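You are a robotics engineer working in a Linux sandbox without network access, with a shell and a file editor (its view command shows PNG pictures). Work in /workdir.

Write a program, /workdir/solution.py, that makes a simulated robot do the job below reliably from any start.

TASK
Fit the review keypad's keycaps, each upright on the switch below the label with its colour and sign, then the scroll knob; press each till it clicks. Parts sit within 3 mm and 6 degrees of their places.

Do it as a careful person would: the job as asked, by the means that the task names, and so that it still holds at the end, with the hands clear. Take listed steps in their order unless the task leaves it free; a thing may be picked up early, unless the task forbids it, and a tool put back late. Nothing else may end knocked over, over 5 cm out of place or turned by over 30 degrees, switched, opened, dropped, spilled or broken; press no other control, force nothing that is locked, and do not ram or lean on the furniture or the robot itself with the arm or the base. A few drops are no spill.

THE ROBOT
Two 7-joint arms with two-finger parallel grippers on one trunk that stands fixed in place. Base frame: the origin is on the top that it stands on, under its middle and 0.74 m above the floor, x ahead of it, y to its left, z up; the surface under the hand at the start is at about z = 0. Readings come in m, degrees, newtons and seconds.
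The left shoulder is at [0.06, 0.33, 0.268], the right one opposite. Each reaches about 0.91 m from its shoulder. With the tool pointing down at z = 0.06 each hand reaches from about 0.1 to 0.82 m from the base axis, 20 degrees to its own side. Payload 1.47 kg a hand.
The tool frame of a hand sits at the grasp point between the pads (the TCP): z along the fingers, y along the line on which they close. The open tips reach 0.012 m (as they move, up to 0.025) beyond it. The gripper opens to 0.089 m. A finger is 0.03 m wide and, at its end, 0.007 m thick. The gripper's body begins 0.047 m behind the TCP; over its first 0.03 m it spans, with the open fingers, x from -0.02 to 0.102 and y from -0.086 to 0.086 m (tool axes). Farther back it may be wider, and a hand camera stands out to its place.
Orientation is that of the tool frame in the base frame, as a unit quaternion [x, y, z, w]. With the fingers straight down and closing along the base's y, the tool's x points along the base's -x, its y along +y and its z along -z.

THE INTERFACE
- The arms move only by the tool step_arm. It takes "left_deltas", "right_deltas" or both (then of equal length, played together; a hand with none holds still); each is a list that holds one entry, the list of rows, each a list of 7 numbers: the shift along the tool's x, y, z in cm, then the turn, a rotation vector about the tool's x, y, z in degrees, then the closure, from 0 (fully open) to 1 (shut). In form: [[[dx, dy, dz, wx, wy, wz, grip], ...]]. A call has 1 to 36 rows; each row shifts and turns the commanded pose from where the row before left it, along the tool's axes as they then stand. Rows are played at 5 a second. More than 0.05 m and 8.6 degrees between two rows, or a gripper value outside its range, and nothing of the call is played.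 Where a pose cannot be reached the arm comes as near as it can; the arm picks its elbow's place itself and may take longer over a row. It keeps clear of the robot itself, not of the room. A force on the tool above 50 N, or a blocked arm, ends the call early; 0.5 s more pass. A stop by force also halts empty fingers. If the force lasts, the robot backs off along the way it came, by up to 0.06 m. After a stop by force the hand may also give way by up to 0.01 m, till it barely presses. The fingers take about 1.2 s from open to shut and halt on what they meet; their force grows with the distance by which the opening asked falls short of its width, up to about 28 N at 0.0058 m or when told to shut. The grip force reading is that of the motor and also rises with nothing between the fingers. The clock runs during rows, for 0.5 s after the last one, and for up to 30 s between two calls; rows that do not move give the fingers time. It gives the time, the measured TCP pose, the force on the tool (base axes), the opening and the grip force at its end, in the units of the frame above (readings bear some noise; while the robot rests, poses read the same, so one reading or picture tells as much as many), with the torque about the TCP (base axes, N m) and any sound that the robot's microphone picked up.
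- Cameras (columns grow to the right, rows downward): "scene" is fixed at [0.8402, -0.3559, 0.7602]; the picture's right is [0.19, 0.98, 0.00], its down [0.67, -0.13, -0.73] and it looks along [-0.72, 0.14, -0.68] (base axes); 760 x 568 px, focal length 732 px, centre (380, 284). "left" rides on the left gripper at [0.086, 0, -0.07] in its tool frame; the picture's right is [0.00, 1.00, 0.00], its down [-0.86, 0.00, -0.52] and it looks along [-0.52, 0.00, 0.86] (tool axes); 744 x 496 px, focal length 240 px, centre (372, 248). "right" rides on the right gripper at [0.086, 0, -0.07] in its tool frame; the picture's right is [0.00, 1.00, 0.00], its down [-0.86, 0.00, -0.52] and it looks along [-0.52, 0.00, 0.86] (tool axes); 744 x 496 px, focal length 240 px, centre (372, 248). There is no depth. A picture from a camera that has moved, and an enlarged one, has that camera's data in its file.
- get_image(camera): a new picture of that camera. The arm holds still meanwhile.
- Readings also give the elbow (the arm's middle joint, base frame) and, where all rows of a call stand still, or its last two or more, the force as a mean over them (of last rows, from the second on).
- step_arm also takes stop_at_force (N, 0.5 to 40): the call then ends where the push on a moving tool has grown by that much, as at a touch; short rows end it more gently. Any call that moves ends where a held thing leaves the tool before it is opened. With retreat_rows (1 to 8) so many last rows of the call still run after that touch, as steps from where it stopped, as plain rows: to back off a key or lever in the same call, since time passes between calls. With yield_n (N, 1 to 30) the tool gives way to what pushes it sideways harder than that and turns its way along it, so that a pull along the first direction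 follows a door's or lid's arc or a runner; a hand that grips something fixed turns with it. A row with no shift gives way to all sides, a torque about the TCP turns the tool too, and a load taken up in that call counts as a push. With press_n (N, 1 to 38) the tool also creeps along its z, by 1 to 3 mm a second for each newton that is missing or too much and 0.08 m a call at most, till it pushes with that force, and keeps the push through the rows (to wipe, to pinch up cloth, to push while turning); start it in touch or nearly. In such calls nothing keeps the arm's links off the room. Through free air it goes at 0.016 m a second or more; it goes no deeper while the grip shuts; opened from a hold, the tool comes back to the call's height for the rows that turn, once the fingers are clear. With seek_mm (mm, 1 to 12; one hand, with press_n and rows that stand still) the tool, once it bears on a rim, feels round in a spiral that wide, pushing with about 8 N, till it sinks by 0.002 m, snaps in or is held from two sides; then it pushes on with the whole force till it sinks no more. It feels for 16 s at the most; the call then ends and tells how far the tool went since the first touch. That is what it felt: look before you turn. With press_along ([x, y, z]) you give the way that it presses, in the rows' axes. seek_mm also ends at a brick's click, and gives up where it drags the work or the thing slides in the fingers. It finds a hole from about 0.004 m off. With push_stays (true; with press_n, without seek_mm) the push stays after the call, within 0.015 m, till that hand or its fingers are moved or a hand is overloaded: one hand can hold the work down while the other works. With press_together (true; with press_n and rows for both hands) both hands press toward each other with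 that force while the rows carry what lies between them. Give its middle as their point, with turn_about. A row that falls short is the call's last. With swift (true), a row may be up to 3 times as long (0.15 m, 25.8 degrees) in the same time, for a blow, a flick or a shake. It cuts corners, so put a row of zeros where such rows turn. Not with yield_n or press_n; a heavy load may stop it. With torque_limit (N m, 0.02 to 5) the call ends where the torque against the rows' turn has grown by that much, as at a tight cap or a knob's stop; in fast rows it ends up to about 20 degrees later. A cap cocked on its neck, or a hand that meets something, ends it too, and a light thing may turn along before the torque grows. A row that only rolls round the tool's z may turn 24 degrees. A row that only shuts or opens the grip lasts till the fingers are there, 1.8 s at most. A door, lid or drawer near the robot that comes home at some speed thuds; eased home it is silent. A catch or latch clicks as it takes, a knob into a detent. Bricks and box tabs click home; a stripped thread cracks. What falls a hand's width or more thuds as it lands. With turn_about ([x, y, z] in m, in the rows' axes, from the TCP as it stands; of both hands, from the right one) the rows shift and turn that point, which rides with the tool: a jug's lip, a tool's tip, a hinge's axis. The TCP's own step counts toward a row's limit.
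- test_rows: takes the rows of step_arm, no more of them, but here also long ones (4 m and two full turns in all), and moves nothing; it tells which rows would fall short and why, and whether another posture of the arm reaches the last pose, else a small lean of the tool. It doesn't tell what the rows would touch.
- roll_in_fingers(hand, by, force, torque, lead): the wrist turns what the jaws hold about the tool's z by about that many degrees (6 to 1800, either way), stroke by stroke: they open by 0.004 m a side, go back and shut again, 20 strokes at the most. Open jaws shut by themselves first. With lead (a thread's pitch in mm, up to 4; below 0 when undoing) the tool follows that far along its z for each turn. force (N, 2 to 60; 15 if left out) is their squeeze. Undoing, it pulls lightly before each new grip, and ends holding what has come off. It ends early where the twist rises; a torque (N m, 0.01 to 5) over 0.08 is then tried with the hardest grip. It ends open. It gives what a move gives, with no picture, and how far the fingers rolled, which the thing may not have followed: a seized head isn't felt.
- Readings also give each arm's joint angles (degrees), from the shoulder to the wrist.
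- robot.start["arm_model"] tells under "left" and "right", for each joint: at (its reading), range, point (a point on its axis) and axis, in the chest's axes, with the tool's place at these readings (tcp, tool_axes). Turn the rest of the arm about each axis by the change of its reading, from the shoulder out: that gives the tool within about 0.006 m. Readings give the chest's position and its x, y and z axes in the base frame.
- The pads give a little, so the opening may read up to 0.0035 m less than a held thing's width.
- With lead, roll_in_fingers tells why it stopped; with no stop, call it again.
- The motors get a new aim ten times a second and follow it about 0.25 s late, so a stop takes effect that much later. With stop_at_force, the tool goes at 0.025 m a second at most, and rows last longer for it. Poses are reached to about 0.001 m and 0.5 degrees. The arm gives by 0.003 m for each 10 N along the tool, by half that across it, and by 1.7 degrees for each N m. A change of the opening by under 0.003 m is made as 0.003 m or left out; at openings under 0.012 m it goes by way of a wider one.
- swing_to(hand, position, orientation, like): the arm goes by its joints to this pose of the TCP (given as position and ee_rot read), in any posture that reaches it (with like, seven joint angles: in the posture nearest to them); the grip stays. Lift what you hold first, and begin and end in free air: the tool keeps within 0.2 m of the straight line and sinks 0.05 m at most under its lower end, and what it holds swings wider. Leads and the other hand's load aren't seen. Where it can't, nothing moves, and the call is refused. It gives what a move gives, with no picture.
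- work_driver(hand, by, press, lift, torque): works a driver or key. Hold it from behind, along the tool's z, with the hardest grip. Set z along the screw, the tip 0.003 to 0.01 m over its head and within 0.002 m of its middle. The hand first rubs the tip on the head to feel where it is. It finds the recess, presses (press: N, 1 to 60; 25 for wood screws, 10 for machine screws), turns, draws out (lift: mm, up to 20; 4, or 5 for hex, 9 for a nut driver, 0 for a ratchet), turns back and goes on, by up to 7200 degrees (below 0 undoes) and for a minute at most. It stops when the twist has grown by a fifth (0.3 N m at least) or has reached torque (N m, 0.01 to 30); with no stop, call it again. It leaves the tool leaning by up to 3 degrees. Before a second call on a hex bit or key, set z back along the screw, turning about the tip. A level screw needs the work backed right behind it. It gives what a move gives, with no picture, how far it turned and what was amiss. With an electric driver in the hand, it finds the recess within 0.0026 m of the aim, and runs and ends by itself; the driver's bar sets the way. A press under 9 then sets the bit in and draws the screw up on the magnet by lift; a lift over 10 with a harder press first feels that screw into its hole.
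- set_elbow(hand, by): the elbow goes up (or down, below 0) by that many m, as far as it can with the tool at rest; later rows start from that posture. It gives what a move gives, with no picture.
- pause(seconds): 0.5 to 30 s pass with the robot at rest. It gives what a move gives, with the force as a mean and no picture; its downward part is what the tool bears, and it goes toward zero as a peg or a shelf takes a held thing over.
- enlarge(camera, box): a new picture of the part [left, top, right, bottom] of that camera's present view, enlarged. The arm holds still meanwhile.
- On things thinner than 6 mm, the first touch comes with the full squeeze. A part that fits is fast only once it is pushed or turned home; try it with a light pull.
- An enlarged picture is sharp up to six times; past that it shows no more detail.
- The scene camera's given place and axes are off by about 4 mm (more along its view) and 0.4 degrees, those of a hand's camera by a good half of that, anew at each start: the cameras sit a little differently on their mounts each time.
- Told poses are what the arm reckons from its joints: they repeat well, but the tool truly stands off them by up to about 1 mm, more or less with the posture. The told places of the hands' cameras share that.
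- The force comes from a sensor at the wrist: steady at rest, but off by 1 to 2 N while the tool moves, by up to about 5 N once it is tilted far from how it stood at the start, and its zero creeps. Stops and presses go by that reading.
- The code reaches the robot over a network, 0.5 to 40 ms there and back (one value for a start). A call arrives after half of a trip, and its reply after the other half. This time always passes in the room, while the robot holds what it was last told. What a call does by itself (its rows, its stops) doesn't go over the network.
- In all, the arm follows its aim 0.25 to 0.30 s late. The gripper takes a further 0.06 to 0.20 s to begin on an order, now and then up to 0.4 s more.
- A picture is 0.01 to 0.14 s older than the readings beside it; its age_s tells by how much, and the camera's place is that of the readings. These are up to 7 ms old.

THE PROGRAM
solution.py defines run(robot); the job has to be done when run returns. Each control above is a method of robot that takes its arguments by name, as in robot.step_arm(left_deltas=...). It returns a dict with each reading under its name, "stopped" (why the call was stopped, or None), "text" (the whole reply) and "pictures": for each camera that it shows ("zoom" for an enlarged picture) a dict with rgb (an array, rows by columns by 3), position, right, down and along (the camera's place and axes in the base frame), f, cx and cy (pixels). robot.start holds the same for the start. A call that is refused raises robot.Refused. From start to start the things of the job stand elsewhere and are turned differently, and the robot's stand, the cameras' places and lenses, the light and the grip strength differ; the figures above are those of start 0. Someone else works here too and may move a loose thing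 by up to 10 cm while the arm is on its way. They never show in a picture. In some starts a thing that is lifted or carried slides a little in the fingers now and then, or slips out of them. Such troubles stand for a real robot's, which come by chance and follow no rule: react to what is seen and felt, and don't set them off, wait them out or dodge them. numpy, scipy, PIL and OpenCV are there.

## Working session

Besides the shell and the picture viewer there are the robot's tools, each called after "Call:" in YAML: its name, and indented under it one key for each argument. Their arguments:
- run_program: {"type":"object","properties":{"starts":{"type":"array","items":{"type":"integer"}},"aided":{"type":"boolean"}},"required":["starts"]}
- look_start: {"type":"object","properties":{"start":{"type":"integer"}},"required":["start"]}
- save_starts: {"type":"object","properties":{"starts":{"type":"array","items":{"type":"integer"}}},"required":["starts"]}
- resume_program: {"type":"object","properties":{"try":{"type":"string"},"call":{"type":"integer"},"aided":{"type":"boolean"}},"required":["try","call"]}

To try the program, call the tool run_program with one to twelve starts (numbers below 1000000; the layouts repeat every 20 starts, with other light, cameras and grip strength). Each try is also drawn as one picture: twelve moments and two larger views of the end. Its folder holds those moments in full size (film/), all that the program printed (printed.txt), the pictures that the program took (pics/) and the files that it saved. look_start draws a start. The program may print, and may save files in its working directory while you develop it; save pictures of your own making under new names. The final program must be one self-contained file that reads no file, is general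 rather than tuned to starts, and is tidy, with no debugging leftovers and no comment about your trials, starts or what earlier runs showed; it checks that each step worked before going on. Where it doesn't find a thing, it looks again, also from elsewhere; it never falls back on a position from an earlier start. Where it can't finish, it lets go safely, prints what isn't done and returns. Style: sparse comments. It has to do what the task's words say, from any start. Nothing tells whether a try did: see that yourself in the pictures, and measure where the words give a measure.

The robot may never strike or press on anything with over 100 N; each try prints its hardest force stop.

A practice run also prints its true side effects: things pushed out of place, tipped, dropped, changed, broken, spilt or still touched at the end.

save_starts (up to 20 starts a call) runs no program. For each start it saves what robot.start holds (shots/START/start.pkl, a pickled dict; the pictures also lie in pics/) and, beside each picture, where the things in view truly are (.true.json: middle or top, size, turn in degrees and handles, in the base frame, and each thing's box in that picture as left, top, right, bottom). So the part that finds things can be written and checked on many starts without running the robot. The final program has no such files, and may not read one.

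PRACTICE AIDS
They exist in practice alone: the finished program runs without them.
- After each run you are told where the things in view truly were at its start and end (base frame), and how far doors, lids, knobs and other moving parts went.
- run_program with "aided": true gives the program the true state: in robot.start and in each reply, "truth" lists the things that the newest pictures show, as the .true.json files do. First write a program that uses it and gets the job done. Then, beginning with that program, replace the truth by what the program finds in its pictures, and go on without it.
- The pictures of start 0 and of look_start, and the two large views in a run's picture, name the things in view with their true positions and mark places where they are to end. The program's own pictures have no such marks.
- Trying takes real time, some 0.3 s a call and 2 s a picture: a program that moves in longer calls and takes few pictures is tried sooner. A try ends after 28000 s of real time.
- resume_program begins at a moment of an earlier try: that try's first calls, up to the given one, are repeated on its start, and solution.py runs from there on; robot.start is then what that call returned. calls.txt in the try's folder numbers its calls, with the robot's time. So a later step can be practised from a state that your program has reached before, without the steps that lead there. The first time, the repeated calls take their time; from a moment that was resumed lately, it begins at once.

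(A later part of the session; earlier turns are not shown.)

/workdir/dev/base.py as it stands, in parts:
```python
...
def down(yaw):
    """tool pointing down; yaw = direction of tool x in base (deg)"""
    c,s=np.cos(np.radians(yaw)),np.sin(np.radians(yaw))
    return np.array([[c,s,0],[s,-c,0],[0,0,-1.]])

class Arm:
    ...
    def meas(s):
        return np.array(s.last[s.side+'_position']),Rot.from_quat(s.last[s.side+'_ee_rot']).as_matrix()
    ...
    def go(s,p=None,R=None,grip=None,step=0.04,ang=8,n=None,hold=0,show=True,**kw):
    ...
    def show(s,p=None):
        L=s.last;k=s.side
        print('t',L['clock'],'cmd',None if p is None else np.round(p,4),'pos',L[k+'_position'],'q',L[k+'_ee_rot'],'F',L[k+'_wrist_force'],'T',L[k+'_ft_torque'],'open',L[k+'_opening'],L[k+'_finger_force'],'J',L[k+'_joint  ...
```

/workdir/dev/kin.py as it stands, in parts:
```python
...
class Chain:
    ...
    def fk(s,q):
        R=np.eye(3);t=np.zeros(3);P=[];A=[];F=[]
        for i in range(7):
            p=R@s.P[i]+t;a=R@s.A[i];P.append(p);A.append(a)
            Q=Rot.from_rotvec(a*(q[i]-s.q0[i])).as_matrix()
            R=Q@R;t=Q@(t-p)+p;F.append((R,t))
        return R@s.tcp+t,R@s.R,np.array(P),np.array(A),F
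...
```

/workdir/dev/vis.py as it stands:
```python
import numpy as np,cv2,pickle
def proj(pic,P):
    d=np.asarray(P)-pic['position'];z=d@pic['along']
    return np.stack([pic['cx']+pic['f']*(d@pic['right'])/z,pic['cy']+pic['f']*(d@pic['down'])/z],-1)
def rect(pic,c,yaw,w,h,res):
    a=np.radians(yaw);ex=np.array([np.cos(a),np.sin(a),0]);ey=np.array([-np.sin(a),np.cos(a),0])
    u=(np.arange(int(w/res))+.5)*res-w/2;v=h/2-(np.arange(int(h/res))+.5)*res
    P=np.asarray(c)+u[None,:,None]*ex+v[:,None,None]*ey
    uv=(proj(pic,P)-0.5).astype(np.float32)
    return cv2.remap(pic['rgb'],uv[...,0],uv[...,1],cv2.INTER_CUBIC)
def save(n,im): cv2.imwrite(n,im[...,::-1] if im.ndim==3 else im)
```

Call:
run_program:
  starts: [13]

```text
start 13: the program ran to its end; ended at 23 s after 777 calls; force stops 0; side effects: none; picture: runs/007_start13/film.png
truly, at the start (base frame, m): review keypad middle [0.188, -0.035, 0.017], turned 114.0 degrees; one-star keycap middle [0.189, -0.24, 0.012], turned -88.0 degrees; two-star keycap middle [0.287, -0.335, 0.012], turned -102.0 degrees; three-star keycap middle [0.232, -0.376, 0.012], turned -4.0 degrees; four-star keycap middle [0.238, -0.288, 0.012], turned -90.0 degrees; five-star keycap middle [0.293, -0.248, 0.012], turned -99.0 degrees; remove keycap middle [0.336, -0.377, 0.012], turned -91.0 degrees; report keycap middle [0.344, -0.257, 0.012], turned -98.0 degrees; reply keycap middle [0.34, -0.317, 0.012], turned -94.0 degrees; up keycap middle [0.183, -0.328, 0.012], turned -94.0 degrees; down keycap middle [0.241, -0.244, 0.012], turned -94.0 degrees; undo keycap middle [0.284, -0.379, 0.012], turned 176.0 degrees; done keycap middle [0.186, -0.284, 0.012], turned -85.0 degrees; scroll knob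 middle [0.18, -0.372, 0.013], turned -94.0 degrees; index card middle [0.24, -0.64, 0.0], turned -6.0 degrees; left mouse button middle [0.405, 0.06, 0.031], slid to -0.0 (shut 0.0, open 0.001)
truly, at the end (base frame, m): review keypad middle [0.188, -0.035, 0.017], turned 114.0 degrees; one-star keycap middle [0.189, -0.24, 0.012], turned -88.0 degrees; two-star keycap middle [0.287, -0.335, 0.012], turned -102.0 degrees; three-star keycap middle [0.232, -0.376, 0.012], turned -4.0 degrees; four-star keycap middle [0.238, -0.288, 0.012], turned -90.0 degrees; five-star keycap middle [0.293, -0.248, 0.012], turned -99.0 degrees; remove keycap middle [0.336, -0.377, 0.012], turned -91.0 degrees; report keycap middle [0.344, -0.257, 0.012], turned -98.0 degrees; reply keycap middle [0.34, -0.317, 0.012], turned -94.0 degrees; up keycap middle [0.183, -0.328, 0.012], turned -94.0 degrees; down keycap middle [0.241, -0.244, 0.012], turned -94.0 degrees; undo keycap middle [0.284, -0.379, 0.012], turned 176.0 degrees; done keycap middle [0.186, -0.284, 0.012], turned -85.0 degrees; scroll knob middle [0.18, -0.372, 0.013], turned -94.0 degrees; right mouse button middle [0.41, 0.039, 0.023], slid to -0.0 (shut 0.0, open 0.001); left mouse button middle [0.405, 0.06, 0.031], slid to -0.0 (shut 0.0, open 0.001)
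truly, parts that move: left mouse button slides from 0 (shut) to 1 (open) mm: -0 at the start, -0 to -0 on the way, -0 at the end; letter f key slides from 0 (shut) to 1 (open) mm: -0 at the start, -0 to -0 on the way, -0 at the end; right mouse button slides from 0 (shut) to 1 (open) mm: -0 at the start, -0 to -0 on the way, -0 at the end
right near own base; columns rel yaw [0, 45, 90, 135, 180, 225, 270, 315]
-20 ['0.130', '0.130', '0.150', '0.135', '0.185', '0.135', '0.155', '0.125']
0 ['0.130', '0.130', '0.155', '0.135', '0.185', '0.135', '0.155', '0.130']
40 ['0.125', '0.120', '0.150', '0.135', '0.180', '0.130', '0.150', '0.125']
right near pole
-0.1 ['0.067', '0.067', '0.067', '0.074', '0.067', '0.067', '0.067', '0.067']
-0.05 ['0.067', '0.074', '0.067', '0.094', '0.067', '0.081', '0.067', '0.067']
0 ['0.067', '0.081', '0.094', '0.087', '0.122', '0.081', '0.094', '0.081']
0.05 ['0.067', '0.067', '0.067', '0.081', '0.067', '0.087', '0.067', '0.081']
0.1 ['0.067', '0.067', '0.067', '0.067', '0.067', '0.074', '0.067', '0.067']
t 15.3 cmd [ 0.2 -0.7  0.3] pos [0.2004, -0.6997, 0.2997] q [0.001, 1.0, 0.003, 0.0] F [0.4, 0.0, 0.0] T [0.01, 0.05, 0.0] open 0.0307 0.1 J [-71.5, -16.0, 1.9, 121.5, 0.7, 74.7, 110.3] stop None pics []
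t 18.9 cmd [ 0.36 -0.05  0.2 ] pos [0.3593, -0.0483, 0.2011] q [-0.001, 1.0, 0.0, 0.001] F [0.1, -0.5, 0.1] T [0.07, 0.01, 0.0] open 0.0307 0.0 J [45.2, 3.9, 6.6, 116.9, -0.7, 59.1, -127.8] stop None pics []
left near right base (x)
-0.2 ['0.124', '0.124', '0.124', '0.124', '0.124', '0.177', '0.140', '0.124']
-0.25 ['0.222', '0.222', '0.217', '0.222', '0.222', '0.217', '0.217', '0.217']
-0.3 ['0.242', '0.234', '0.234', '0.234', '0.238', '0.234', '0.234', '0.234']
-0.34 [' none', '0.242', '0.238', '0.238', '0.242', '0.238', '0.238', '0.238']
-0.37 [' none', ' none', ' none', ' none', ' none', ' none', ' none', ' none']
left near pole
-0.1 ['0.067', '0.067', '0.067', '0.074', '0.067', '0.067', '0.067', '0.067']
-0.05 ['0.067', '0.074', '0.067', '0.087', '0.067', '0.074', '0.067', '0.067']
0 ['0.074', '0.081', '0.094', '0.081', '0.122', '0.081', '0.094', '0.081']
0.05 ['0.067', '0.067', '0.067', '0.074', '0.067', '0.094', '0.067', '0.074']
```

```bash
cd /workdir/runs; cat $(ls -d 0*|tail -1)/printed.txt
```

```text
right near own base; columns rel yaw [0, 45, 90, 135, 180, 225, 270, 315]
-20 ['0.130', '0.130', '0.150', '0.135', '0.185', '0.135', '0.155', '0.125']
0 ['0.130', '0.130', '0.155', '0.135', '0.185', '0.135', '0.155', '0.130']
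40 ['0.125', '0.120', '0.150', '0.135', '0.180', '0.130', '0.150', '0.125']
right near pole
-0.1 ['0.067', '0.067', '0.067', '0.074', '0.067', '0.067', '0.067', '0.067']
-0.05 ['0.067', '0.074', '0.067', '0.094', '0.067', '0.081', '0.067', '0.067']
0 ['0.067', '0.081', '0.094', '0.087', '0.122', '0.081', '0.094', '0.081']
0.05 ['0.067', '0.067', '0.067', '0.081', '0.067', '0.087', '0.067', '0.081']
0.1 ['0.067', '0.067', '0.067', '0.067', '0.067', '0.074', '0.067', '0.067']
t 15.3 cmd [ 0.2 -0.7  0.3] pos [0.2004, -0.6997, 0.2997] q [0.001, 1.0, 0.003, 0.0] F [0.4, 0.0, 0.0] T [0.01, 0.05, 0.0] open 0.0307 0.1 J [-71.5, -16.0, 1.9, 121.5, 0.7, 74.7, 110.3] stop None pics []
t 18.9 cmd [ 0.36 -0.05  0.2 ] pos [0.3593, -0.0483, 0.2011] q [-0.001, 1.0, 0.0, 0.001] F [0.1, -0.5, 0.1] T [0.07, 0.01, 0.0] open 0.0307 0.0 J [45.2, 3.9, 6.6, 116.9, -0.7, 59.1, -127.8] stop None pics []
left near right base (x)
-0.2 ['0.124', '0.124', '0.124', '0.124', '0.124', '0.177', '0.140', '0.124']
-0.25 ['0.222', '0.222', '0.217', '0.222', '0.222', '0.217', '0.217', '0.217']
-0.3 ['0.242', '0.234', '0.234', '0.234', '0.238', '0.234', '0.234', '0.234']
-0.34 [' none', '0.242', '0.238', '0.238', '0.242', '0.238', '0.238', '0.238']
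-0.37 [' none', ' none', ' none', ' none', ' none', ' none', ' none', ' none']
left near pole
-0.1 ['0.067', '0.067', '0.067', '0.074', '0.067', '0.067', '0.067', '0.067']
-0.05 ['0.067', '0.074', '0.067', '0.087', '0.067', '0.074', '0.067', '0.067']
0 ['0.074', '0.081', '0.094', '0.081', '0.122', '0.081', '0.094', '0.081']
0.05 ['0.067', '0.067', '0.067', '0.074', '0.067', '0.094', '0.067', '0.074']
```

```bash
cd /workdir/dev; cat > ik.py <<'E'
from kin import *
from base import down
def turn(a,t):
    return Rot.from_rotvec(np.multiply.outer(t,a)).as_matrix()
def solve_dot(a,u,v,c):
    "angles t with (Rot(a,t) u).v = c"
    k=(a@u)*(a@v);A=u@v-k;B=np.cross(a,u)@v;r=np.hypot(A,B)
    if r<1e-9 or abs(c-k)>r: return []
    b=np.arctan2(B,A);d=np.arccos((c-k)/r);return [b+d,b-d]
def ang(a,u,v):
    return np.arctan2(a@np.cross(u,v),u@v-(a@u)*(a@v))
def wrap(t): return (t+np.pi)%(2*np.pi)-np.pi
def postures(c,p,R,step=5):
    tcp,R0,P,A,_=c.fk(np.zeros(7));S=P[1];out=[]
    G=R@R0.T
    for q7 in np.radians(np.arange(-170,171,step)):
        G6=G@turn(A[6],-q7);W=p+G@(P[6]-tcp)+G6@(P[4]-P[6]);a6=G6@A[5]
        u,v=P[4]-P[3],S-P[3];d=W-S
        for q4 in solve_dot(A[3],u,v,(u@u+v@v-d@d)/2):
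            q4=wrap(q4-1.5)+1.5
            T4=turn(A[3],q4);w=T4@u-v;n=d/np.linalg.norm(d)
            B=Rot.align_vectors([d],[w])[0].as_matrix()
            for sw in solve_dot(n,B@T4@A[4],a6,0):
                G3=turn(n,sw)@B;G4=G3@T4
                q5=ang(A[4],A[5],G4.T@a6);q6=ang(A[5],A[6],(G4@turn(A[4],q5)).T@G6@A[6])
                a3=G3@A[2]
                for q2 in solve_dot(A[1],A[2],A[0],a3@A[0]):
                    q1=ang(A[0],turn(A[1],q2)@A[2],a3);q3=ang(A[2],A[3],(turn(A[0],q1)@turn(A[1],q2)).T@G3@A[3])
                    q=np.array([q1,wrap(q2),q3,q4,q5,q6,q7])
                    if (q>c.lim[:,0]).all() and (q<c.lim[:,1]).all(): out.append(q)
    return np.array(out)
if __name__=='__main__':
    np.set_printoptions(precision=3,suppress=True,linewidth=150)
    d=pickle.load(open(f'/workdir/shots/7/start.pkl','rb'));c=Chain(d,'right')
    for p,y in [((0.19,-0.33,0.033),0),((0.26,-0.33,0.033),270),((0.35,-0.33,0.033),270),((0.2,-0.0,0.05),270)]:
        Q=postures(c,np.array(p),down(y),15);print(p,y,len(Q))
        for q in Q:
            t,R,P,A,_=c.fk(q)
            if P[3,2]>0.3 and abs(q[2])<np.pi/2+.3: print(np.degrees(q).round().astype(int),'err %.4f'%np.linalg.norm(t-p),'elbow',P[3],'wrist',P[4])
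E
python3 ik.py
```

```text
(0.19, -0.33, 0.033) 0 26
[  18  -10  -15  167  173  -23 -170] err 0.0000 elbow [ 0.062 -0.343  0.565] wrist [ 0.265 -0.317  0.28 ]
[  41  -13  -32  168  163  -24 -155] err 0.0000 elbow [ 0.063 -0.364  0.563] wrist [ 0.259 -0.298  0.28 ]
[  57  -16  -43  169  153  -25 -140] err 0.0000 elbow [ 0.065 -0.389  0.56 ] wrist [ 0.248 -0.281  0.28 ]
[  70  -22  -51  171  142  -28 -125] err 0.0000 elbow [ 0.071 -0.418  0.552] wrist [ 0.234 -0.268  0.28 ]
[  80  -30  -57  174  131  -34 -110] err 0.0000 elbow [ 0.082 -0.457  0.536] wrist [ 0.216 -0.259  0.28 ]
[ 89 -43 -65 177 119 -45 -95] err 0.0000 elbow [ 0.106 -0.515  0.496] wrist [ 0.197 -0.254  0.28 ]
[-80  77 100 180 100 -77 -80] err 0.0000 elbow [ 0.16  -0.6    0.342] wrist [ 0.177 -0.255  0.28 ]
[100 -77 -80 180 100 -77 -80] err 0.0000 elbow [ 0.16  -0.6    0.342] wrist [ 0.177 -0.255  0.28 ]
[ -96  -61   73  179 -108  -61   85] err 0.0000 elbow [ 0.137 -0.09   0.425] wrist [ 0.183 -0.406  0.28 ]
[ -86  -38   62  176 -123  -40  100] err 0.0000 elbow [ 0.095 -0.167  0.514] wrist [ 0.203 -0.405  0.28 ]
[ -76  -27   55  173 -135  -32  115] err 0.0000 elbow [ 0.077 -0.217  0.543] wrist [ 0.222 -0.399  0.28 ]
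[ -66  -20   49  170 -146  -27  130] err 0.0000 elbow [ 0.068 -0.252  0.555] wrist [ 0.239 -0.388  0.28 ]
[ -53  -15   40  169 -156  -25  145] err 0.0000 elbow [ 0.064 -0.28   0.561] wrist [ 0.252 -0.374  0.28 ]
[ -34  -12   27  168 -167  -23  160] err 0.0000 elbow [ 0.063 -0.303  0.564] wrist [ 0.262 -0.356  0.28 ]
(0.26, -0.33, 0.033) 270 28
[  78   46  -97  163 -112  -50 -170] err 0.0000 elbow [ 0.154 -0.14   0.477] wrist [ 0.273 -0.405  0.28 ]
[-102  -46   83  163 -112  -50 -170] err 0.0000 elbow [ 0.154 -0.14   0.477] wrist [ 0.273 -0.405  0.28 ]
[  80   28  -97  160 -127  -36 -155] err 0.0000 elbow [ 0.135 -0.208  0.529] wrist [ 0.292 -0.399  0.28 ]
[-100  -28   83  160 -127  -36 -155] err 0.0000 elbow [ 0.135 -0.208  0.529] wrist [ 0.292 -0.399  0.28 ]
[  80   19  -94  157 -140  -30 -140] err 0.0000 elbow [ 0.127 -0.249  0.546] wrist [ 0.309 -0.388  0.28 ]
[-100  -19   86  157 -140  -30 -140] err 0.0000 elbow [ 0.127 -0.249  0.546] wrist [ 0.309 -0.388  0.28 ]
[  78   12  -88  155 -152  -27 -125] err 0.0000 elbow [ 0.124 -0.279  0.554] wrist [ 0.322 -0.374  0.28 ]
[-102  -12   92  155 -152  -27 -125] err 0.0000 elbow [ 0.124 -0.279  0.554] wrist [ 0.322 -0.374  0.28 ]
[  71    7  -77  154 -164  -25 -110] err 0.0000 elbow [ 0.123 -0.303  0.557] wrist [ 0.331 -0.356  0.28 ]
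[-109   -7  103  154 -164  -25 -110] err 0.0000 elbow [ 0.123 -0.303  0.557] wrist [ 0.332 -0.356  0.28 ]
[-57   4  60 153 172 -25 -80] err 0.0000 elbow [ 0.123 -0.344  0.558] wrist [ 0.335 -0.317  0.28 ]
[-75   8  82 154 160 -26 -65] err 0.0000 elbow [ 0.124 -0.365  0.556] wrist [ 0.329 -0.298  0.28 ]
[105  -8 -98 154 160 -26 -65] err 0.0000 elbow [ 0.123 -0.365  0.556] wrist [ 0.329 -0.298  0.28 ]
[-79  14  90 156 148 -28 -50] err 0.0000 elbow [ 0.125 -0.39   0.552] wrist [ 0.318 -0.281  0.28 ]
[101 -14 -90 156 148 -28 -50] err 0.0000 elbow [ 0.125 -0.39   0.552] wrist [ 0.318 -0.281  0.28 ]
[-80  22  95 158 136 -32 -35] err 0.0000 elbow [ 0.129 -0.423  0.542] wrist [ 0.304 -0.268  0.28 ]
[100 -22 -85 158 136 -32 -35] err 0.0000 elbow [ 0.129 -0.423  0.542] wrist [ 0.304 -0.268  0.28 ]
[-79  33  97 161 122 -39 -20] err 0.0000 elbow [ 0.139 -0.471  0.518] wrist [ 0.286 -0.259  0.28 ]
[101 -33 -83 161 122 -39 -20] err 0.0000 elbow [ 0.139 -0.471  0.518] wrist [ 0.286 -0.259  0.28 ]
[-77  57  96 164 106 -60  -5] err 0.0000 elbow [ 0.166 -0.553  0.433] wrist [ 0.267 -0.254  0.28 ]
[103 -57 -84 164 106 -60  -5] err 0.0000 elbow [ 0.166 -0.553  0.434] wrist [ 0.267 -0.254  0.28 ]
[-36 -42  59 179  58  42  55] err 0.0000 elbow [-0.054 -0.19   0.504] wrist [ 0.198 -0.287  0.28 ]
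[ 24 -34 -41 181 -42  34 115] err 0.0000 elbow [-0.047 -0.416  0.532] wrist [ 0.191 -0.362  0.28 ]
[ 43 -49 -67 178 -66  50 130] err 0.0000 elbow [-0.061 -0.507  0.474] wrist [ 0.202 -0.379  0.28 ]
(0.35, -0.33, 0.033) 270 32
[  62   43  -80  142 -118  -49 -155] err 0.0000 elbow [ 0.201 -0.172  0.477] wrist [ 0.382 -0.399  0.28 ]
[-118  -43  100  142 -118  -49 -155] err 0.0000 elbow [ 0.201 -0.172  0.477] wrist [ 0.382 -0.399  0.28 ]
[  54   29  -68  139 -134  -38 -140] err 0.0000 elbow [ 0.192 -0.229  0.515] wrist [ 0.399 -0.388  0.28 ]
[  43   22  -53  137 -148  -34 -125] err 0.0000 elbow [ 0.189 -0.267  0.529] wrist [ 0.412 -0.374  0.28 ]
[  27   17  -33  136 -162  -31 -110] err 0.0000 elbow [ 0.188 -0.296  0.535] wrist [ 0.421 -0.356  0.28 ]
[-14  16  17 135 171 -30 -80] err 0.0000 elbow [ 0.187 -0.346  0.536] wrist [ 0.425 -0.317  0.28 ]
[-33  18  40 136 157 -32 -65] err 0.0000 elbow [ 0.188 -0.373  0.533] wrist [ 0.419 -0.298  0.28 ]
[-47  24  58 138 143 -35 -50] err 0.0000 elbow [ 0.19  -0.405  0.525] wrist [ 0.408 -0.281  0.28 ]
[-57  33  72 140 129 -41 -35] err 0.0000 elbow [ 0.194 -0.447  0.506] wrist [ 0.394 -0.268  0.28 ]
[-64  50  83 144 112 -56 -20] err 0.0000 elbow [ 0.206 -0.515  0.449] wrist [ 0.376 -0.259  0.28 ]
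[116 -50 -97 144 112 -56 -20] err 0.0000 elbow [ 0.206 -0.515  0.45 ] wrist [ 0.376 -0.259  0.28 ]
[105  55 -93 159  73  59  40] err 0.0000 elbow [ 0.049 -0.086  0.439] wrist [ 0.301 -0.272  0.28 ]
[-75 -55  87 159  73  59  40] err 0.0000 elbow [ 0.049 -0.086  0.439] wrist [ 0.301 -0.272  0.28 ]
[ 112   26 -101  162   50   34   55] err 0.0001 elbow [ 0.064 -0.202  0.536] wrist [ 0.288 -0.287  0.28 ]
[-68 -26  79 162  50  34  55] err 0.0000 elbow [ 0.064 -0.202  0.536] wrist [ 0.288 -0.287  0.28 ]
[-52 -14  59 164  29  26  70] err 0.0000 elbow [ 0.069 -0.267  0.559] wrist [ 0.279 -0.304  0.28 ]
[-17  -9  19 165   7  23  85] err 0.0000 elbow [ 0.07  -0.315  0.565] wrist [ 0.274 -0.323  0.28 ]
[ 32 -10 -36 165 -14  24 100] err 0.0000 elbow [ 0.069 -0.36   0.564] wrist [ 0.275 -0.343  0.28 ]
[ 59 -17 -67 164 -36  28 115] err 0.0000 elbow [ 0.067 -0.412  0.554] wrist [ 0.281 -0.362  0.28 ]
[-109   32   98  161  -57   39  130] err 0.0001 elbow [ 0.06  -0.489  0.52 ] wrist [ 0.292 -0.379  0.28 ]
[ 71 -32 -82 161 -57  39 130] err 0.0000 elbow [ 0.06  -0.489  0.52 ] wrist [ 0.292 -0.379  0.28 ]
(0.2, -0.0, 0.05) 270 28
[ -25   27   87  149  -45   39 -170] err 0.0000 elbow [ 0.204 -0.339  0.528] wrist [ 0.213 -0.075  0.297]
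[ 155  -27  -93  149  -45   39 -170] err 0.0000 elbow [ 0.204 -0.339  0.528] wrist [ 0.213 -0.075  0.297]
[ -25   55   90  146  -69   61 -155] err 0.0000 elbow [ 0.3   -0.384  0.436] wrist [ 0.232 -0.069  0.297]
[ 155  -55  -90  146  -69   61 -155] err 0.0000 elbow [ 0.3   -0.384  0.436] wrist [ 0.232 -0.069  0.297]
[ 122   49  -75  126 -120  -57  -80] err 0.0000 elbow [-0.018 -0.107  0.449] wrist [0.275 0.013 0.297]
[ -58  -49  105  126 -120  -57  -80] err 0.0000 elbow [-0.018 -0.107  0.449] wrist [0.275 0.013 0.297]
[ 112   35  -59  123 -137  -46  -65] err 0.0000 elbow [ 0.031 -0.137  0.493] wrist [0.269 0.032 0.297]
[  98   27  -41  121 -153  -41  -50] err 0.0000 elbow [ 0.069 -0.156  0.509] wrist [0.258 0.049 0.297]
[  82   24  -19  119 -168  -39  -35] err 0.0000 elbow [ 0.1   -0.171  0.516] wrist [0.244 0.062 0.297]
[ 45  25  28 120 162 -39  -5] err 0.0000 elbow [ 0.159 -0.196  0.514] wrist [0.207 0.076 0.297]
[ 30  30  49 121 147 -43  10] err 0.0000 elbow [ 0.194 -0.208  0.504] wrist [0.187 0.075 0.297]
[ 18  40  66 124 130 -50  25] err 0.0000 elbow [ 0.239 -0.222  0.48 ] wrist [0.168 0.069 0.297]
[  9  60  82 127 111 -66  40] err 0.0000 elbow [ 0.304 -0.237  0.41 ] wrist [0.151 0.058 0.297]
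[-171  -60  -98  127  111  -66   40] err 0.0000 elbow [ 0.304 -0.237  0.41 ] wrist [0.151 0.058 0.297]
[159  40 -88 147  59  49 115] err 0.0000 elbow [-0.1   -0.213  0.49 ] wrist [ 0.131 -0.032  0.297]
[-21 -40  92 147  59  49 115] err 0.0000 elbow [-0.1   -0.213  0.49 ] wrist [ 0.131 -0.032  0.297]
[159  20 -87 150  37  35 130] err 0.0000 elbow [-0.017 -0.243  0.542] wrist [ 0.142 -0.049  0.297]
[-21 -20  93 150  37  35 130] err 0.0000 elbow [-0.017 -0.243  0.542] wrist [ 0.142 -0.049  0.297]
[159   8 -90 151  16  30 145] err 0.0000 elbow [ 0.04  -0.266  0.558] wrist [ 0.156 -0.062  0.297]
[-21  -8  90 151  16  30 145] err 0.0001 elbow [ 0.04  -0.266  0.558] wrist [ 0.157 -0.062  0.297]
[-31   2  97 152  -4  29 160] err 0.0001 elbow [ 0.09  -0.287  0.561] wrist [ 0.174 -0.072  0.297]
[149  -2 -83 152  -4  29 160] err 0.0000 elbow [ 0.09  -0.287  0.561] wrist [ 0.174 -0.072  0.297]
```

```bash
cd /workdir; cat > dev/lib1.py <<'E'
from scipy.optimize import least_squares
from scipy.ndimage import map_coordinates,gaussian_filter
np.set_printoptions(precision=4,suppress=True,linewidth=170)
def proj(pic,P):
    d=np.asarray(P)-pic['position'];z=d@pic['along']
    return np.stack([pic['cx']+pic['f']*(d@pic['right'])/z,pic['cy']+pic['f']*(d@pic['down'])/z],-1)
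SW=[(-72+28*i,38) for i in range(5)]+[(-63+47*i,-4) for i in range(3)]+[(-72+28*i,-46) for i in (0,1,3,4)]
LABS=[(x,y+20.5,40 if y==-4 else 22,15) for x,y in SW]
NAMES='one-star two-star three-star four-star five-star remove report reply up down undo done'.split()
def samples(labs):
    P=[];N=[]
    for k,(x,y,w,h) in enumerate(labs):
        for e,(nx,ny) in enumerate([(1,0),(-1,0),(0,1),(0,-1)]):
            for t in np.linspace(-.8,.8,9):
                P.append([x+nx*w/2+abs(ny)*t*w/2,y+ny*h/2+abs(nx)*t*h/2,0]);N.append([nx,ny,0])
    return np.array(P)/1000,np.array(N,float)
def world(P,x): return Rot.from_rotvec([x[3],x[4],0]).apply(Rot.from_rotvec([0,0,x[5]]).apply(P))+x[:3]
def measure(pic,x,P,N,rng):
    ts=np.linspace(-rng,rng,61)
    uv=proj(pic,world((P[:,None]+ts[None,:,None]*N[:,None]).reshape(-1,3),x)).reshape(len(P),-1,2)
    im=gaussian_filter(pic['rgb'].max(2).astype(float),0.8)
    v=map_coordinates(im,[uv[...,1]-.5,uv[...,0]-.5],order=1,cval=np.nan)
    g=-np.gradient(v,axis=1);ok=np.isfinite(g).all(1);g=np.nan_to_num(g)
    w=np.maximum(g-g.max(1,keepdims=True)*.5,0);ok&=(v[:,0]-v[:,-1]>30)
    t=(w*ts).sum(1)/(w.sum(1)+1e-9)
    return proj(pic,world(P+t[:,None]*N,x)),ok
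def back(pic,x,uv):
    R=(Rot.from_rotvec([x[3],x[4],0])*Rot.from_rotvec([0,0,x[5]])).as_matrix()
    d=(pic['along']+((uv[:,:1]-pic['cx'])*pic['right']+(uv[:,1:]-pic['cy'])*pic['down'])/pic['f'])@R
    o=(pic['position']-x[:3])@R
    return o+d*(-o[2]/d[:,2:])
def fit(pic,x,labs,sig,rngs=(0.004,0.003,0.002,0.001,0.0008)):
    P,N=samples(labs);x0=np.r_[x,0];x=x0.copy()
    for rng in rngs:
        uv,ok=measure(pic,x,P,N,rng)
        r=least_squares(lambda x:np.r_[(((back(pic,x,uv[ok])-P[ok])*N[ok]).sum(1)-x[6])*1000,(x-x0)/np.array(sig)*0.1],x,loss='cauchy' if rng<0.0025 else 'soft_l1',f_scale=0.1+rng*50,x_scale=[1e-3]*3+[1e-2]*3+[1e-3]);x=r.x
    return x,ok.sum(),np.median(abs(r.fun))
def zoom(robot,A,P,w):
    p,R=A.meas();c=p+R@[0.086,0,-0.07]
    pic=dict(position=c,right=R@[0,1,0],down=R@[-0.857,0,-0.516],along=R@[-0.516,0,0.857],f=239.7,cx=372,cy=248)
    u,v=proj(pic,P);z=(P-c)@pic['along']
    k=int(np.clip(w*239.7/z/3,42,248))
    l=int(np.clip(u-1.5*k,0,744-3*k));t=int(np.clip(v-k,0,496-2*k))
    return robot.enlarge(camera='right',box=[l,t,l+3*k,t+2*k])['pictures']['zoom']
E
cat dev/base.py dev/lib1.py > solution.py; cat >> solution.py <<'E'

def run(robot):
    T={t['name']:t for t in robot.start['truth']}
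    L=Arm(robot,'left');A=Arm(robot,'right')
    L.go([0.33,0.33,0.33],show=False)
    log={}
    A.go([0.42,-0.34,0.2],down(270),show=False,grip=0.75)
    # fingertip length on the bare table
    for g in (0.75,0.6,1.0):
        A.go([0.46,-0.13,0.05],grip=g,show=False,hold=3)
        A.go([0.46,-0.13,0.015],stop_at_force=2,step=0.002)
        print(A.last['text'].split('\n')[0])
        A.p,A.R=A.meas()[0],A.R
        A.last=robot.pause(seconds=0.5);A.show()
    A.go([0.46,-0.13,0.08],grip=0.6)
    for i in range(4): A.go(A.p+[0.0003,0,0])
    for i in range(3): A.go(A.p+[-0.0003,0.0003,0])
    for i in range(3): A.go(A.p+[0,0,-0.002])
    t=T['five-star keycap'];c=np.array(t['centre'])+[0,0,0.008]
    R=down(t['yaw'])
    A.go(c-R@[0.086,0,0]+[0,0,0.06],R)
    pic=log['nadir']=zoom(robot,A,c,0.06)
    x,n,e=fit(pic,np.r_[c-[0,0,0.0015],0,0,np.radians(t['yaw'])],[(0,0,22,22)],[.01,.01,1e-4,1e-4,1e-4,.1,1e-3]);print('cap',x,n,e)
    R=down(np.degrees(x[5]))
    A.go([x[0],x[1],0.065],R)
    log['hover']=zoom(robot,A,c,0.09);log['hover_m']=A.meas()
    A.go([x[0],x[1],0.033],R,hold=1)
    A.go(grip=1.0,hold=2);print(A.last['text'])
    log['grip']=zoom(robot,A,c,0.06);log['grip_m']=A.meas()
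    A.go([x[0],x[1],0.09],R)
    log['lift']=zoom(robot,A,A.p-[0,0,0.013],0.06);log['lift_m']=A.meas()
    t=T['review keypad'];xk=np.r_[t['centre'][:2],0.02,0,0,np.radians(t['yaw'])]
    s=world(np.array([*SW[4],0])/1000,xk)
    R=down(t['yaw'])
    r=robot.swing_to(hand='right',position=[s[0],s[1],0.1],orientation=list(Rot.from_matrix(R).as_quat()));A.last=r;print(r['text']);A.p,A.R=np.array([s[0],s[1],0.1]),R
    A.go([s[0],s[1],0.068])
    pic=log['place']=zoom(robot,A,s+R@[0.025,0,0],0.14);log['place_m']=A.meas()
    log['place_full']=robot.get_image(camera='right')['pictures']['right']
    log['place_cap']=zoom(robot,A,A.p-[0,0,0.02],0.06)
    x,n,e=fit(pic,xk,LABS,[.01,.01,.01,5e-3,5e-3,.1,1e-3]);print('pad',x,n,e,world(np.array([*SW[4],0])/1000,x))
    pickle.dump(log,open('log.pkl','wb'))
E
```

```text
(no output)
```

Call:
run_program:
  starts: [7]
  aided: true

```text
start 7: the program ran to its end; ended at 42 s after 36 calls; force stops 0; side effects: kp star5 is still touched; picture: runs/008_start7/film.png
truly, at the start (base frame, m): review keypad middle [0.348, -0.038, 0.017], turned -6.0 degrees; one-star keycap middle [0.212, -0.185, 0.012], turned -81.0 degrees; two-star keycap middle [0.321, -0.267, 0.012], turned -95.0 degrees; three-star keycap middle [0.271, -0.314, 0.012], turned 3.0 degrees; four-star keycap middle [0.266, -0.226, 0.012], turned -83.0 degrees; five-star keycap middle [0.316, -0.18, 0.012], turned -92.0 degrees; remove keycap middle [0.375, -0.302, 0.012], turned -84.0 degrees; report keycap middle [0.368, -0.183, 0.012], turned -91.0 degrees; reply keycap middle [0.371, -0.242, 0.012], turned -87.0 degrees; up keycap middle [0.217, -0.273, 0.012], turned -87.0 degrees; down keycap middle [0.264, -0.183,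 0.012], turned -87.0 degrees; undo keycap middle [0.323, -0.311, 0.012], turned -177.0 degrees; done keycap middle [0.214, -0.229, 0.012], turned -78.0 degrees; scroll knob middle [0.219, -0.317, 0.013], turned -87.0 degrees; rubber stamp middle [0.32, -0.43, 0.039], turned -85.0 degrees; desk fan vanes middle [0.687, -0.544, 0.265], turned to 0.0 degrees (shut 0.0, open 180.0)
truly, at the end (base frame, m): review keypad middle [0.348, -0.038, 0.017], turned -6.0 degrees; one-star keycap middle [0.212, -0.185, 0.012], turned -81.0 degrees; two-star keycap middle [0.321, -0.267, 0.012], turned -95.0 degrees; three-star keycap middle [0.271, -0.314, 0.012], turned 3.0 degrees; four-star keycap middle [0.266, -0.226, 0.012], turned -83.0 degrees; five-star keycap middle [0.391, -0.005, 0.047], turned -6.0 degrees; remove keycap middle [0.375, -0.302, 0.012], turned -84.0 degrees; report keycap middle [0.368, -0.183, 0.012], turned -91.0 degrees; reply keycap middle [0.371, -0.242, 0.012], turned -87.0 degrees; up keycap middle [0.217, -0.273, 0.012], turned -87.0 degrees; down keycap middle [0.264, -0.183, 0.012], turned -87.0 degrees; undo keycap middle [0.323, -0.311, 0.012], turned -177.0 degrees; done keycap middle [0.214, -0.229, 0.012], turned -78.0 degrees; scroll knob middle [0.219, -0.317, 0.013], turned -87.0 degrees; right mouse button middle [0.46, 0.089, 0.023], slid to -0.0 (shut 0.0, open 0.001); computer mouse middle [0.425, 0.106, 0.018], turned -77.0 degrees
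truly, parts that move: desk fan vanes turns from 0 (shut) to 180 (open) degrees: 0 at the start, 0 to 0 on the way, 0 at the end; right mouse button slides from 0 (shut) to 1 (open) mm: -0 at the start, -0 to -0 on the way, -0 at the end
0.0328] q [-0.696, 0.718, 0.0, 0.001] F [0.1, 0.1, 0.2] T [-0.01, 0.01, 0.01] open 0.036 0.1 J [-20.0, -12.0, 56.4, 163.8, 24.3, 24.7, 105.3] stop None pics []
t 38.2 cmd [ 0.3137 -0.1803  0.033 ] pos [0.3137, -0.1804, 0.0328] q [-0.696, 0.718, -0.001, 0.002] F [0.0, 0.1, 0.2] T [0.01, 0.0, 0.0] open 0.0221 28.2 J [-20.0, -12.0, 56.3, 163.9, 24.4, 24.6, 105.3] stop None pics []
clock: 38.2
left_position: [0.3298, 0.329, 0.3307]
left_ee_rot: [0.0, 1.0, 0.0, 0.0]
left_wrist_force: [0.2, -0.2, 0.0]
left_mean force: [0.23, -0.23, 0.0]
left_ft_torque: [0.03, 0.04, 0.0]
left_opening: 0.0888
left_finger_force: 0.0
left_joint angles: [31.0, -44.8, -19.9, 134.5, -13.8, 88.6, -163.1]
left_elbow: [-0.0782, 0.434, 0.5111]
right_position: [0.3137, -0.1804, 0.0328]
right_ee_rot: [-0.696, 0.718, -0.001, 0.002]
right_wrist_force: [0.0, 0.1, 0.2]
right_mean force: [-0.07, 0.09, 0.35]
right_ft_torque: [0.01, 0.0, 0.0]
right_opening: 0.0221
right_finger_force: 28.2
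right_joint angles: [-20.0, -12.0, 56.3, 163.9, 24.4, 24.6, 105.3]
right_elbow: [0.045, -0.278, 0.561]
right joints allow a turn about the tool's z of: [100.0, -290.0]
chest position: [-0.0, -0.0, 0.2677]
chest axes: [[1.0, 0.0, 0.0], [0.0, 1.0, 0.0], [0.0, 0.0, 1.0]]
t 39.2 cmd [ 0.3137 -0.1803  0.09  ] pos [0.3139, -0.1802, 0.0907] q [-0.696, 0.718, -0.001, 0.001] F [0.2, 0.3, 0.5] T [-0.03, 0.02, 0.01] open 0.0221 27.8 J [-12.0, -27.7, 47.1, 161.3, 30.3, 42.4, 100.1] stop None pics []
clock: 41.0
left_position: [0.3298, 0.3292, 0.3307]
left_ee_rot: [0.0, 1.0, 0.0, 0.0]
left_wrist_force: [0.2, -0.2, 0.0]
left_ft_torque: [0.03, 0.04, 0.0]
left_opening: 0.0888
left_finger_force: 0.1
left_joint angles: [31.0, -44.8, -19.9, 134.5, -13.9, 88.6, -163.1]
left_elbow: [-0.0782, 0.434, 0.5111]
right_position: [0.3918, -0.004, 0.0995]
right_ee_rot: [0.999, -0.051, 0.001, 0.0]
right_wrist_force: [-0.2, 0.0, 0.0]
right_ft_torque: [0.01, -0.04, 0.01]
right_opening: 0.0221
right_finger_force: 27.9
right_joint angles: [21.7, 10.6, 23.2, 128.0, -6.3, 42.3, 55.1]
right_elbow: [0.147, -0.273, 0.547]
chest position: [-0.0, -0.0, 0.2677]
chest axes: [[1.0, 0.0001, 0.0], [-0.0001, 1.0, 0.0], [0.0, 0.0, 1.0]]
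t 41.8 cmd [ 0.3918 -0.0044  0.068 ] pos [0.3923, -0.0044, 0.0683] q [0.999, -0.051, 0.002, 0.0] F [-0.5, -0.1, 0.3] T [0.02, -0.07, 0.0] open 0.0221 27.7 J [22.3, 14.6, 22.1, 129.1, -9.1, 37.6, 57.0] stop None pics []
pad [ 0.3485 -0.0402  0.0203 -0.0058  0.0038 -0.1016  0.0001] 119 0.01839267116251868 [ 0.3921 -0.0064  0.0199]
```

```bash
cd /workdir/runs; D=$(ls -d 0*|tail -1); grep -v '^left' $D/printed.txt | cut -c1-260; tail -3 $D/calls.txt; cd ../dev; python3 -c "
from vis import *
l=pickle.load(open('../runs/$D/log.pkl','rb'))
a=[l[k]['rgb'] for k in ('hover','grip','lift','place','place_full','place_cap')]
save('o.png',np.vstack([np.hstack(a[i*2:i*2+2]) for i in range(3)]))"
```

```text
t 12.7 cmd [ 0.46  -0.13   0.015] pos [0.4606, -0.1305, 0.025] q [0.707, -0.707, 0.001, -0.001] F [-0.2, 0.1, 0.6] T [-0.05, -0.03, 0.01] open 0.0221 0.1 J [-20.8, 25.0, 45.7, 132.1, -32.8, 34.2, 140.1] stop stopped in row 15 (right hand): the force on the too
clock: 12.7
t 13.8 cmd None pos [0.4605, -0.1304, 0.0251] q [0.707, -0.707, 0.001, -0.001] F [-0.3, 0.2, 0.4] T [-0.02, -0.04, 0.0] open 0.0221 0.2 J [-20.8, 25.0, 45.7, 132.1, -32.8, 34.1, 140.1] stop None pics []
t 16.8 cmd [ 0.46  -0.13   0.015] pos [0.4597, -0.1289, 0.0438] q [0.707, -0.707, 0.001, -0.001] F [0.2, 0.0, 0.5] T [0.02, -0.02, -0.01] open 0.036 0.0 J [-22.8, 21.9, 48.6, 132.4, -28.6, 36.0, 137.4] stop stopped in row 5 (right hand): the force on the tool 
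clock: 16.8
t 17.8 cmd None pos [0.4597, -0.129, 0.0438] q [0.707, -0.707, 0.001, -0.001] F [-0.1, -0.1, 0.6] T [0.04, -0.03, -0.01] open 0.036 0.0 J [-22.8, 21.9, 48.6, 132.4, -28.6, 36.0, 137.4] stop None pics []
t 22.9 cmd [ 0.46  -0.13   0.015] pos [0.4596, -0.1304, 0.0242] q [0.707, -0.707, 0.001, -0.001] F [-0.4, 0.0, 1.0] T [0.0, -0.06, 0.0] open 0.0 22.9 J [-19.7, 24.6, 44.6, 132.3, -32.0, 33.7, 139.6] stop stopped in row 16 (right hand): the force on the tool ch
clock: 22.9
t 23.9 cmd None pos [0.4596, -0.1306, 0.0242] q [0.707, -0.707, 0.001, -0.001] F [-0.3, -0.1, 0.8] T [0.04, -0.04, 0.0] open 0.0 22.9 J [-19.8, 24.6, 44.7, 132.4, -32.0, 33.6, 139.6] stop None pics []
t 24.9 cmd [ 0.46 -0.13  0.08] pos [0.4601, -0.1302, 0.0793] q [0.707, -0.707, 0.001, -0.001] F [-0.4, -0.1, 0.1] T [0.02, -0.06, 0.0] open 0.036 0.0 J [-26.4, 15.5, 53.1, 132.3, -19.7, 39.7, 131.0] stop None pics []
t 25.7 cmd [ 0.4603 -0.13    0.08  ] pos [0.4602, -0.13, 0.0795] q [0.707, -0.707, 0.001, -0.001] F [-0.4, -0.3, -0.1] T [0.04, -0.04, 0.0] open 0.036 0.1 J [-26.4, 15.6, 53.1, 132.1, -19.6, 39.9, 130.9] stop None pics []
t 26.5 cmd [ 0.4606 -0.13    0.08  ] pos [0.4605, -0.1301, 0.0804] q [0.707, -0.707, 0.001, -0.001] F [-0.2, 0.0, 0.0] T [0.0, -0.03, -0.01] open 0.036 0.0 J [-26.5, 15.5, 53.1, 132.1, -19.5, 39.9, 130.8] stop None pics []
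t 27.2 cmd [ 0.4609 -0.13    0.08  ] pos [0.4615, -0.1305, 0.0803] q [0.707, -0.707, 0.001, -0.001] F [0.0, 0.1, -0.2] T [-0.01, 0.0, 0.0] open 0.036 0.0 J [-26.4, 15.7, 53.0, 131.9, -19.7, 40.0, 130.9] stop None pics []
t 28.0 cmd [ 0.4612 -0.13    0.08  ] pos [0.4614, -0.1304, 0.0803] q [0.707, -0.707, 0.001, -0.001] F [-0.1, -0.2, 0.1] T [0.03, -0.03, 0.0] open 0.036 0.1 J [-26.4, 15.7, 53.0, 131.9, -19.7, 40.0, 130.9] stop None pics []
t 28.8 cmd [ 0.4609 -0.1297  0.08  ] pos [0.4614, -0.1304, 0.0803] q [0.707, -0.707, 0.001, -0.001] F [-0.1, 0.0, 0.0] T [-0.01, -0.02, 0.0] open 0.036 0.1 J [-26.4, 15.6, 53.0, 131.9, -19.7, 40.0, 130.9] stop None pics []
t 29.5 cmd [ 0.4606 -0.1294  0.08  ] pos [0.4606, -0.129, 0.0803] q [0.707, -0.707, 0.001, -0.001] F [0.0, -0.2, 0.0] T [0.02, 0.0, 0.01] open 0.036 0.1 J [-26.2, 15.6, 53.0, 132.0, -19.7, 40.0, 131.0] stop None pics []
t 30.3 cmd [ 0.4603 -0.1291  0.08  ] pos [0.4607, -0.1291, 0.0804] q [0.707, -0.707, 0.001, -0.001] F [-0.2, -0.1, 0.1] T [0.03, -0.03, 0.01] open 0.036 0.0 J [-26.2, 15.6, 53.0, 132.0, -19.7, 40.0, 131.0] stop None pics []
t 31.0 cmd [ 0.4603 -0.1291  0.078 ] pos [0.4605, -0.1292, 0.0782] q [0.707, -0.707, 0.001, -0.001] F [-0.3, -0.2, 0.3] T [0.03, -0.03, 0.0] open 0.036 0.1 J [-25.9, 16.0, 52.7, 132.0, -20.1, 39.7, 131.3] stop None pics []
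t 31.8 cmd [ 0.4603 -0.1291  0.076 ] pos [0.4604, -0.1292, 0.0761] q [0.707, -0.707, 0.001, -0.001] F [-0.2, 0.0, 0.3] T [0.01, -0.03, 0.01] open 0.036 0.1 J [-25.6, 16.3, 52.3, 132.1, -20.5, 39.4, 131.7] stop None pics []
t 32.6 cmd [ 0.4603 -0.1291  0.074 ] pos [0.4604, -0.1292, 0.0739] q [0.707, -0.707, 0.001, -0.001] F [0.0, 0.1, 0.4] T [0.0, 0.01, 0.01] open 0.036 0.0 J [-25.3, 16.6, 52.0, 132.1, -21.0, 39.2, 132.0] stop None pics []
t 34.1 cmd [ 0.319  -0.0941  0.08  ] pos [0.3189, -0.0939, 0.0798] q [-0.696, 0.718, -0.002, 0.002] F [0.1, -0.1, 0.1] T [0.03, 0.02, 0.0] open 0.036 0.1 J [-19.2, -14.8, 64.1, 151.9, 22.4, 36.7, 117.7] stop None pics []
cap [ 0.3137 -0.1803  0.0185 -0.     -0.     -1.5991  0.    ] 36 0.005629018424626974
t 35.4 cmd [ 0.3137 -0.1803  0.065 ] pos [0.3137, -0.1809, 0.0646] q [-0.696, 0.718, 0.001, 0.002] F [-0.1, -0.2, -0.1] T [0.04, -0.01, 0.01] open 0.036 0.0 J [-14.1, -21.5, 50.3, 162.7, 29.7, 34.9, 100.9] stop None pics []
t 36.4 cmd [ 0.3137 -0.1803  0.033 ] pos [0.3137, -0.1804, 0.0328] q [-0.696, 0.718, 0.0, 0.001] F [0.1, 0.1, 0.2] T [-0.01, 0.01, 0.01] open 0.036 0.1 J [-20.0, -12.0, 56.4, 163.8, 24.3, 24.7, 105.3] stop None pics []
t 38.2 cmd [ 0.3137 -0.1803  0.033 ] pos [0.3137, -0.1804, 0.0328] q [-0.696, 0.718, -0.001, 0.002] F [0.0, 0.1, 0.2] T [0.01, 0.0, 0.0] open 0.0221 28.2 J [-20.0, -12.0, 56.3, 163.9, 24.4, 24.6, 105.3] stop None pics []
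clock: 38.2
right_position: [0.3137, -0.1804, 0.0328]
right_ee_rot: [-0.696, 0.718, -0.001, 0.002]
right_wrist_force: [0.0, 0.1, 0.2]
right_mean force: [-0.07, 0.09, 0.35]
right_ft_torque: [0.01, 0.0, 0.0]
right_opening: 0.0221
right_finger_force: 28.2
right_joint angles: [-20.0, -12.0, 56.3, 163.9, 24.4, 24.6, 105.3]
right_elbow: [0.045, -0.278, 0.561]
right joints allow a turn about the tool's z of: [100.0, -290.0]
chest position: [-0.0, -0.0, 0.2677]
chest axes: [[1.0, 0.0, 0.0], [0.0, 1.0, 0.0], [0.0, 0.0, 1.0]]
t 39.2 cmd [ 0.3137 -0.1803  0.09  ] pos [0.3139, -0.1802, 0.0907] q [-0.696, 0.718, -0.001, 0.001] F [0.2, 0.3, 0.5] T [-0.03, 0.02, 0.01] open 0.0221 27.8 J [-12.0, -27.7, 47.1, 161.3, 30.3, 42.4, 100.1] stop None pics []
clock: 41.0
right_position: [0.3918, -0.004, 0.0995]
right_ee_rot: [0.999, -0.051, 0.001, 0.0]
right_wrist_force: [-0.2, 0.0, 0.0]
right_ft_torque: [0.01, -0.04, 0.01]
right_opening: 0.0221
right_finger_force: 27.9
right_joint angles: [21.7, 10.6, 23.2, 128.0, -6.3, 42.3, 55.1]
right_elbow: [0.147, -0.273, 0.547]
chest position: [-0.0, -0.0, 0.2677]
chest axes: [[1.0, 0.0001, 0.0], [-0.0001, 1.0, 0.0], [0.0, 0.0, 1.0]]
t 41.8 cmd [ 0.3918 -0.0044  0.068 ] pos [0.3923, -0.0044, 0.0683] q [0.999, -0.051, 0.002, 0.0] F [-0.5, -0.1, 0.3] T [0.02, -0.07, 0.0] open 0.0221 27.7 J [22.3, 14.6, 22.1, 129.1, -9.1, 37.6, 57.0] stop None pics []
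pad [ 0.3485 -0.0402  0.0203 -0.0058  0.0038 -0.1016  0.0001] 119 0.01839267116251868 [ 0.3921 -0.0064  0.0199]
34 41.8 s enlarge
35 41.9 s get_image
36 41.9 s enlarge
```

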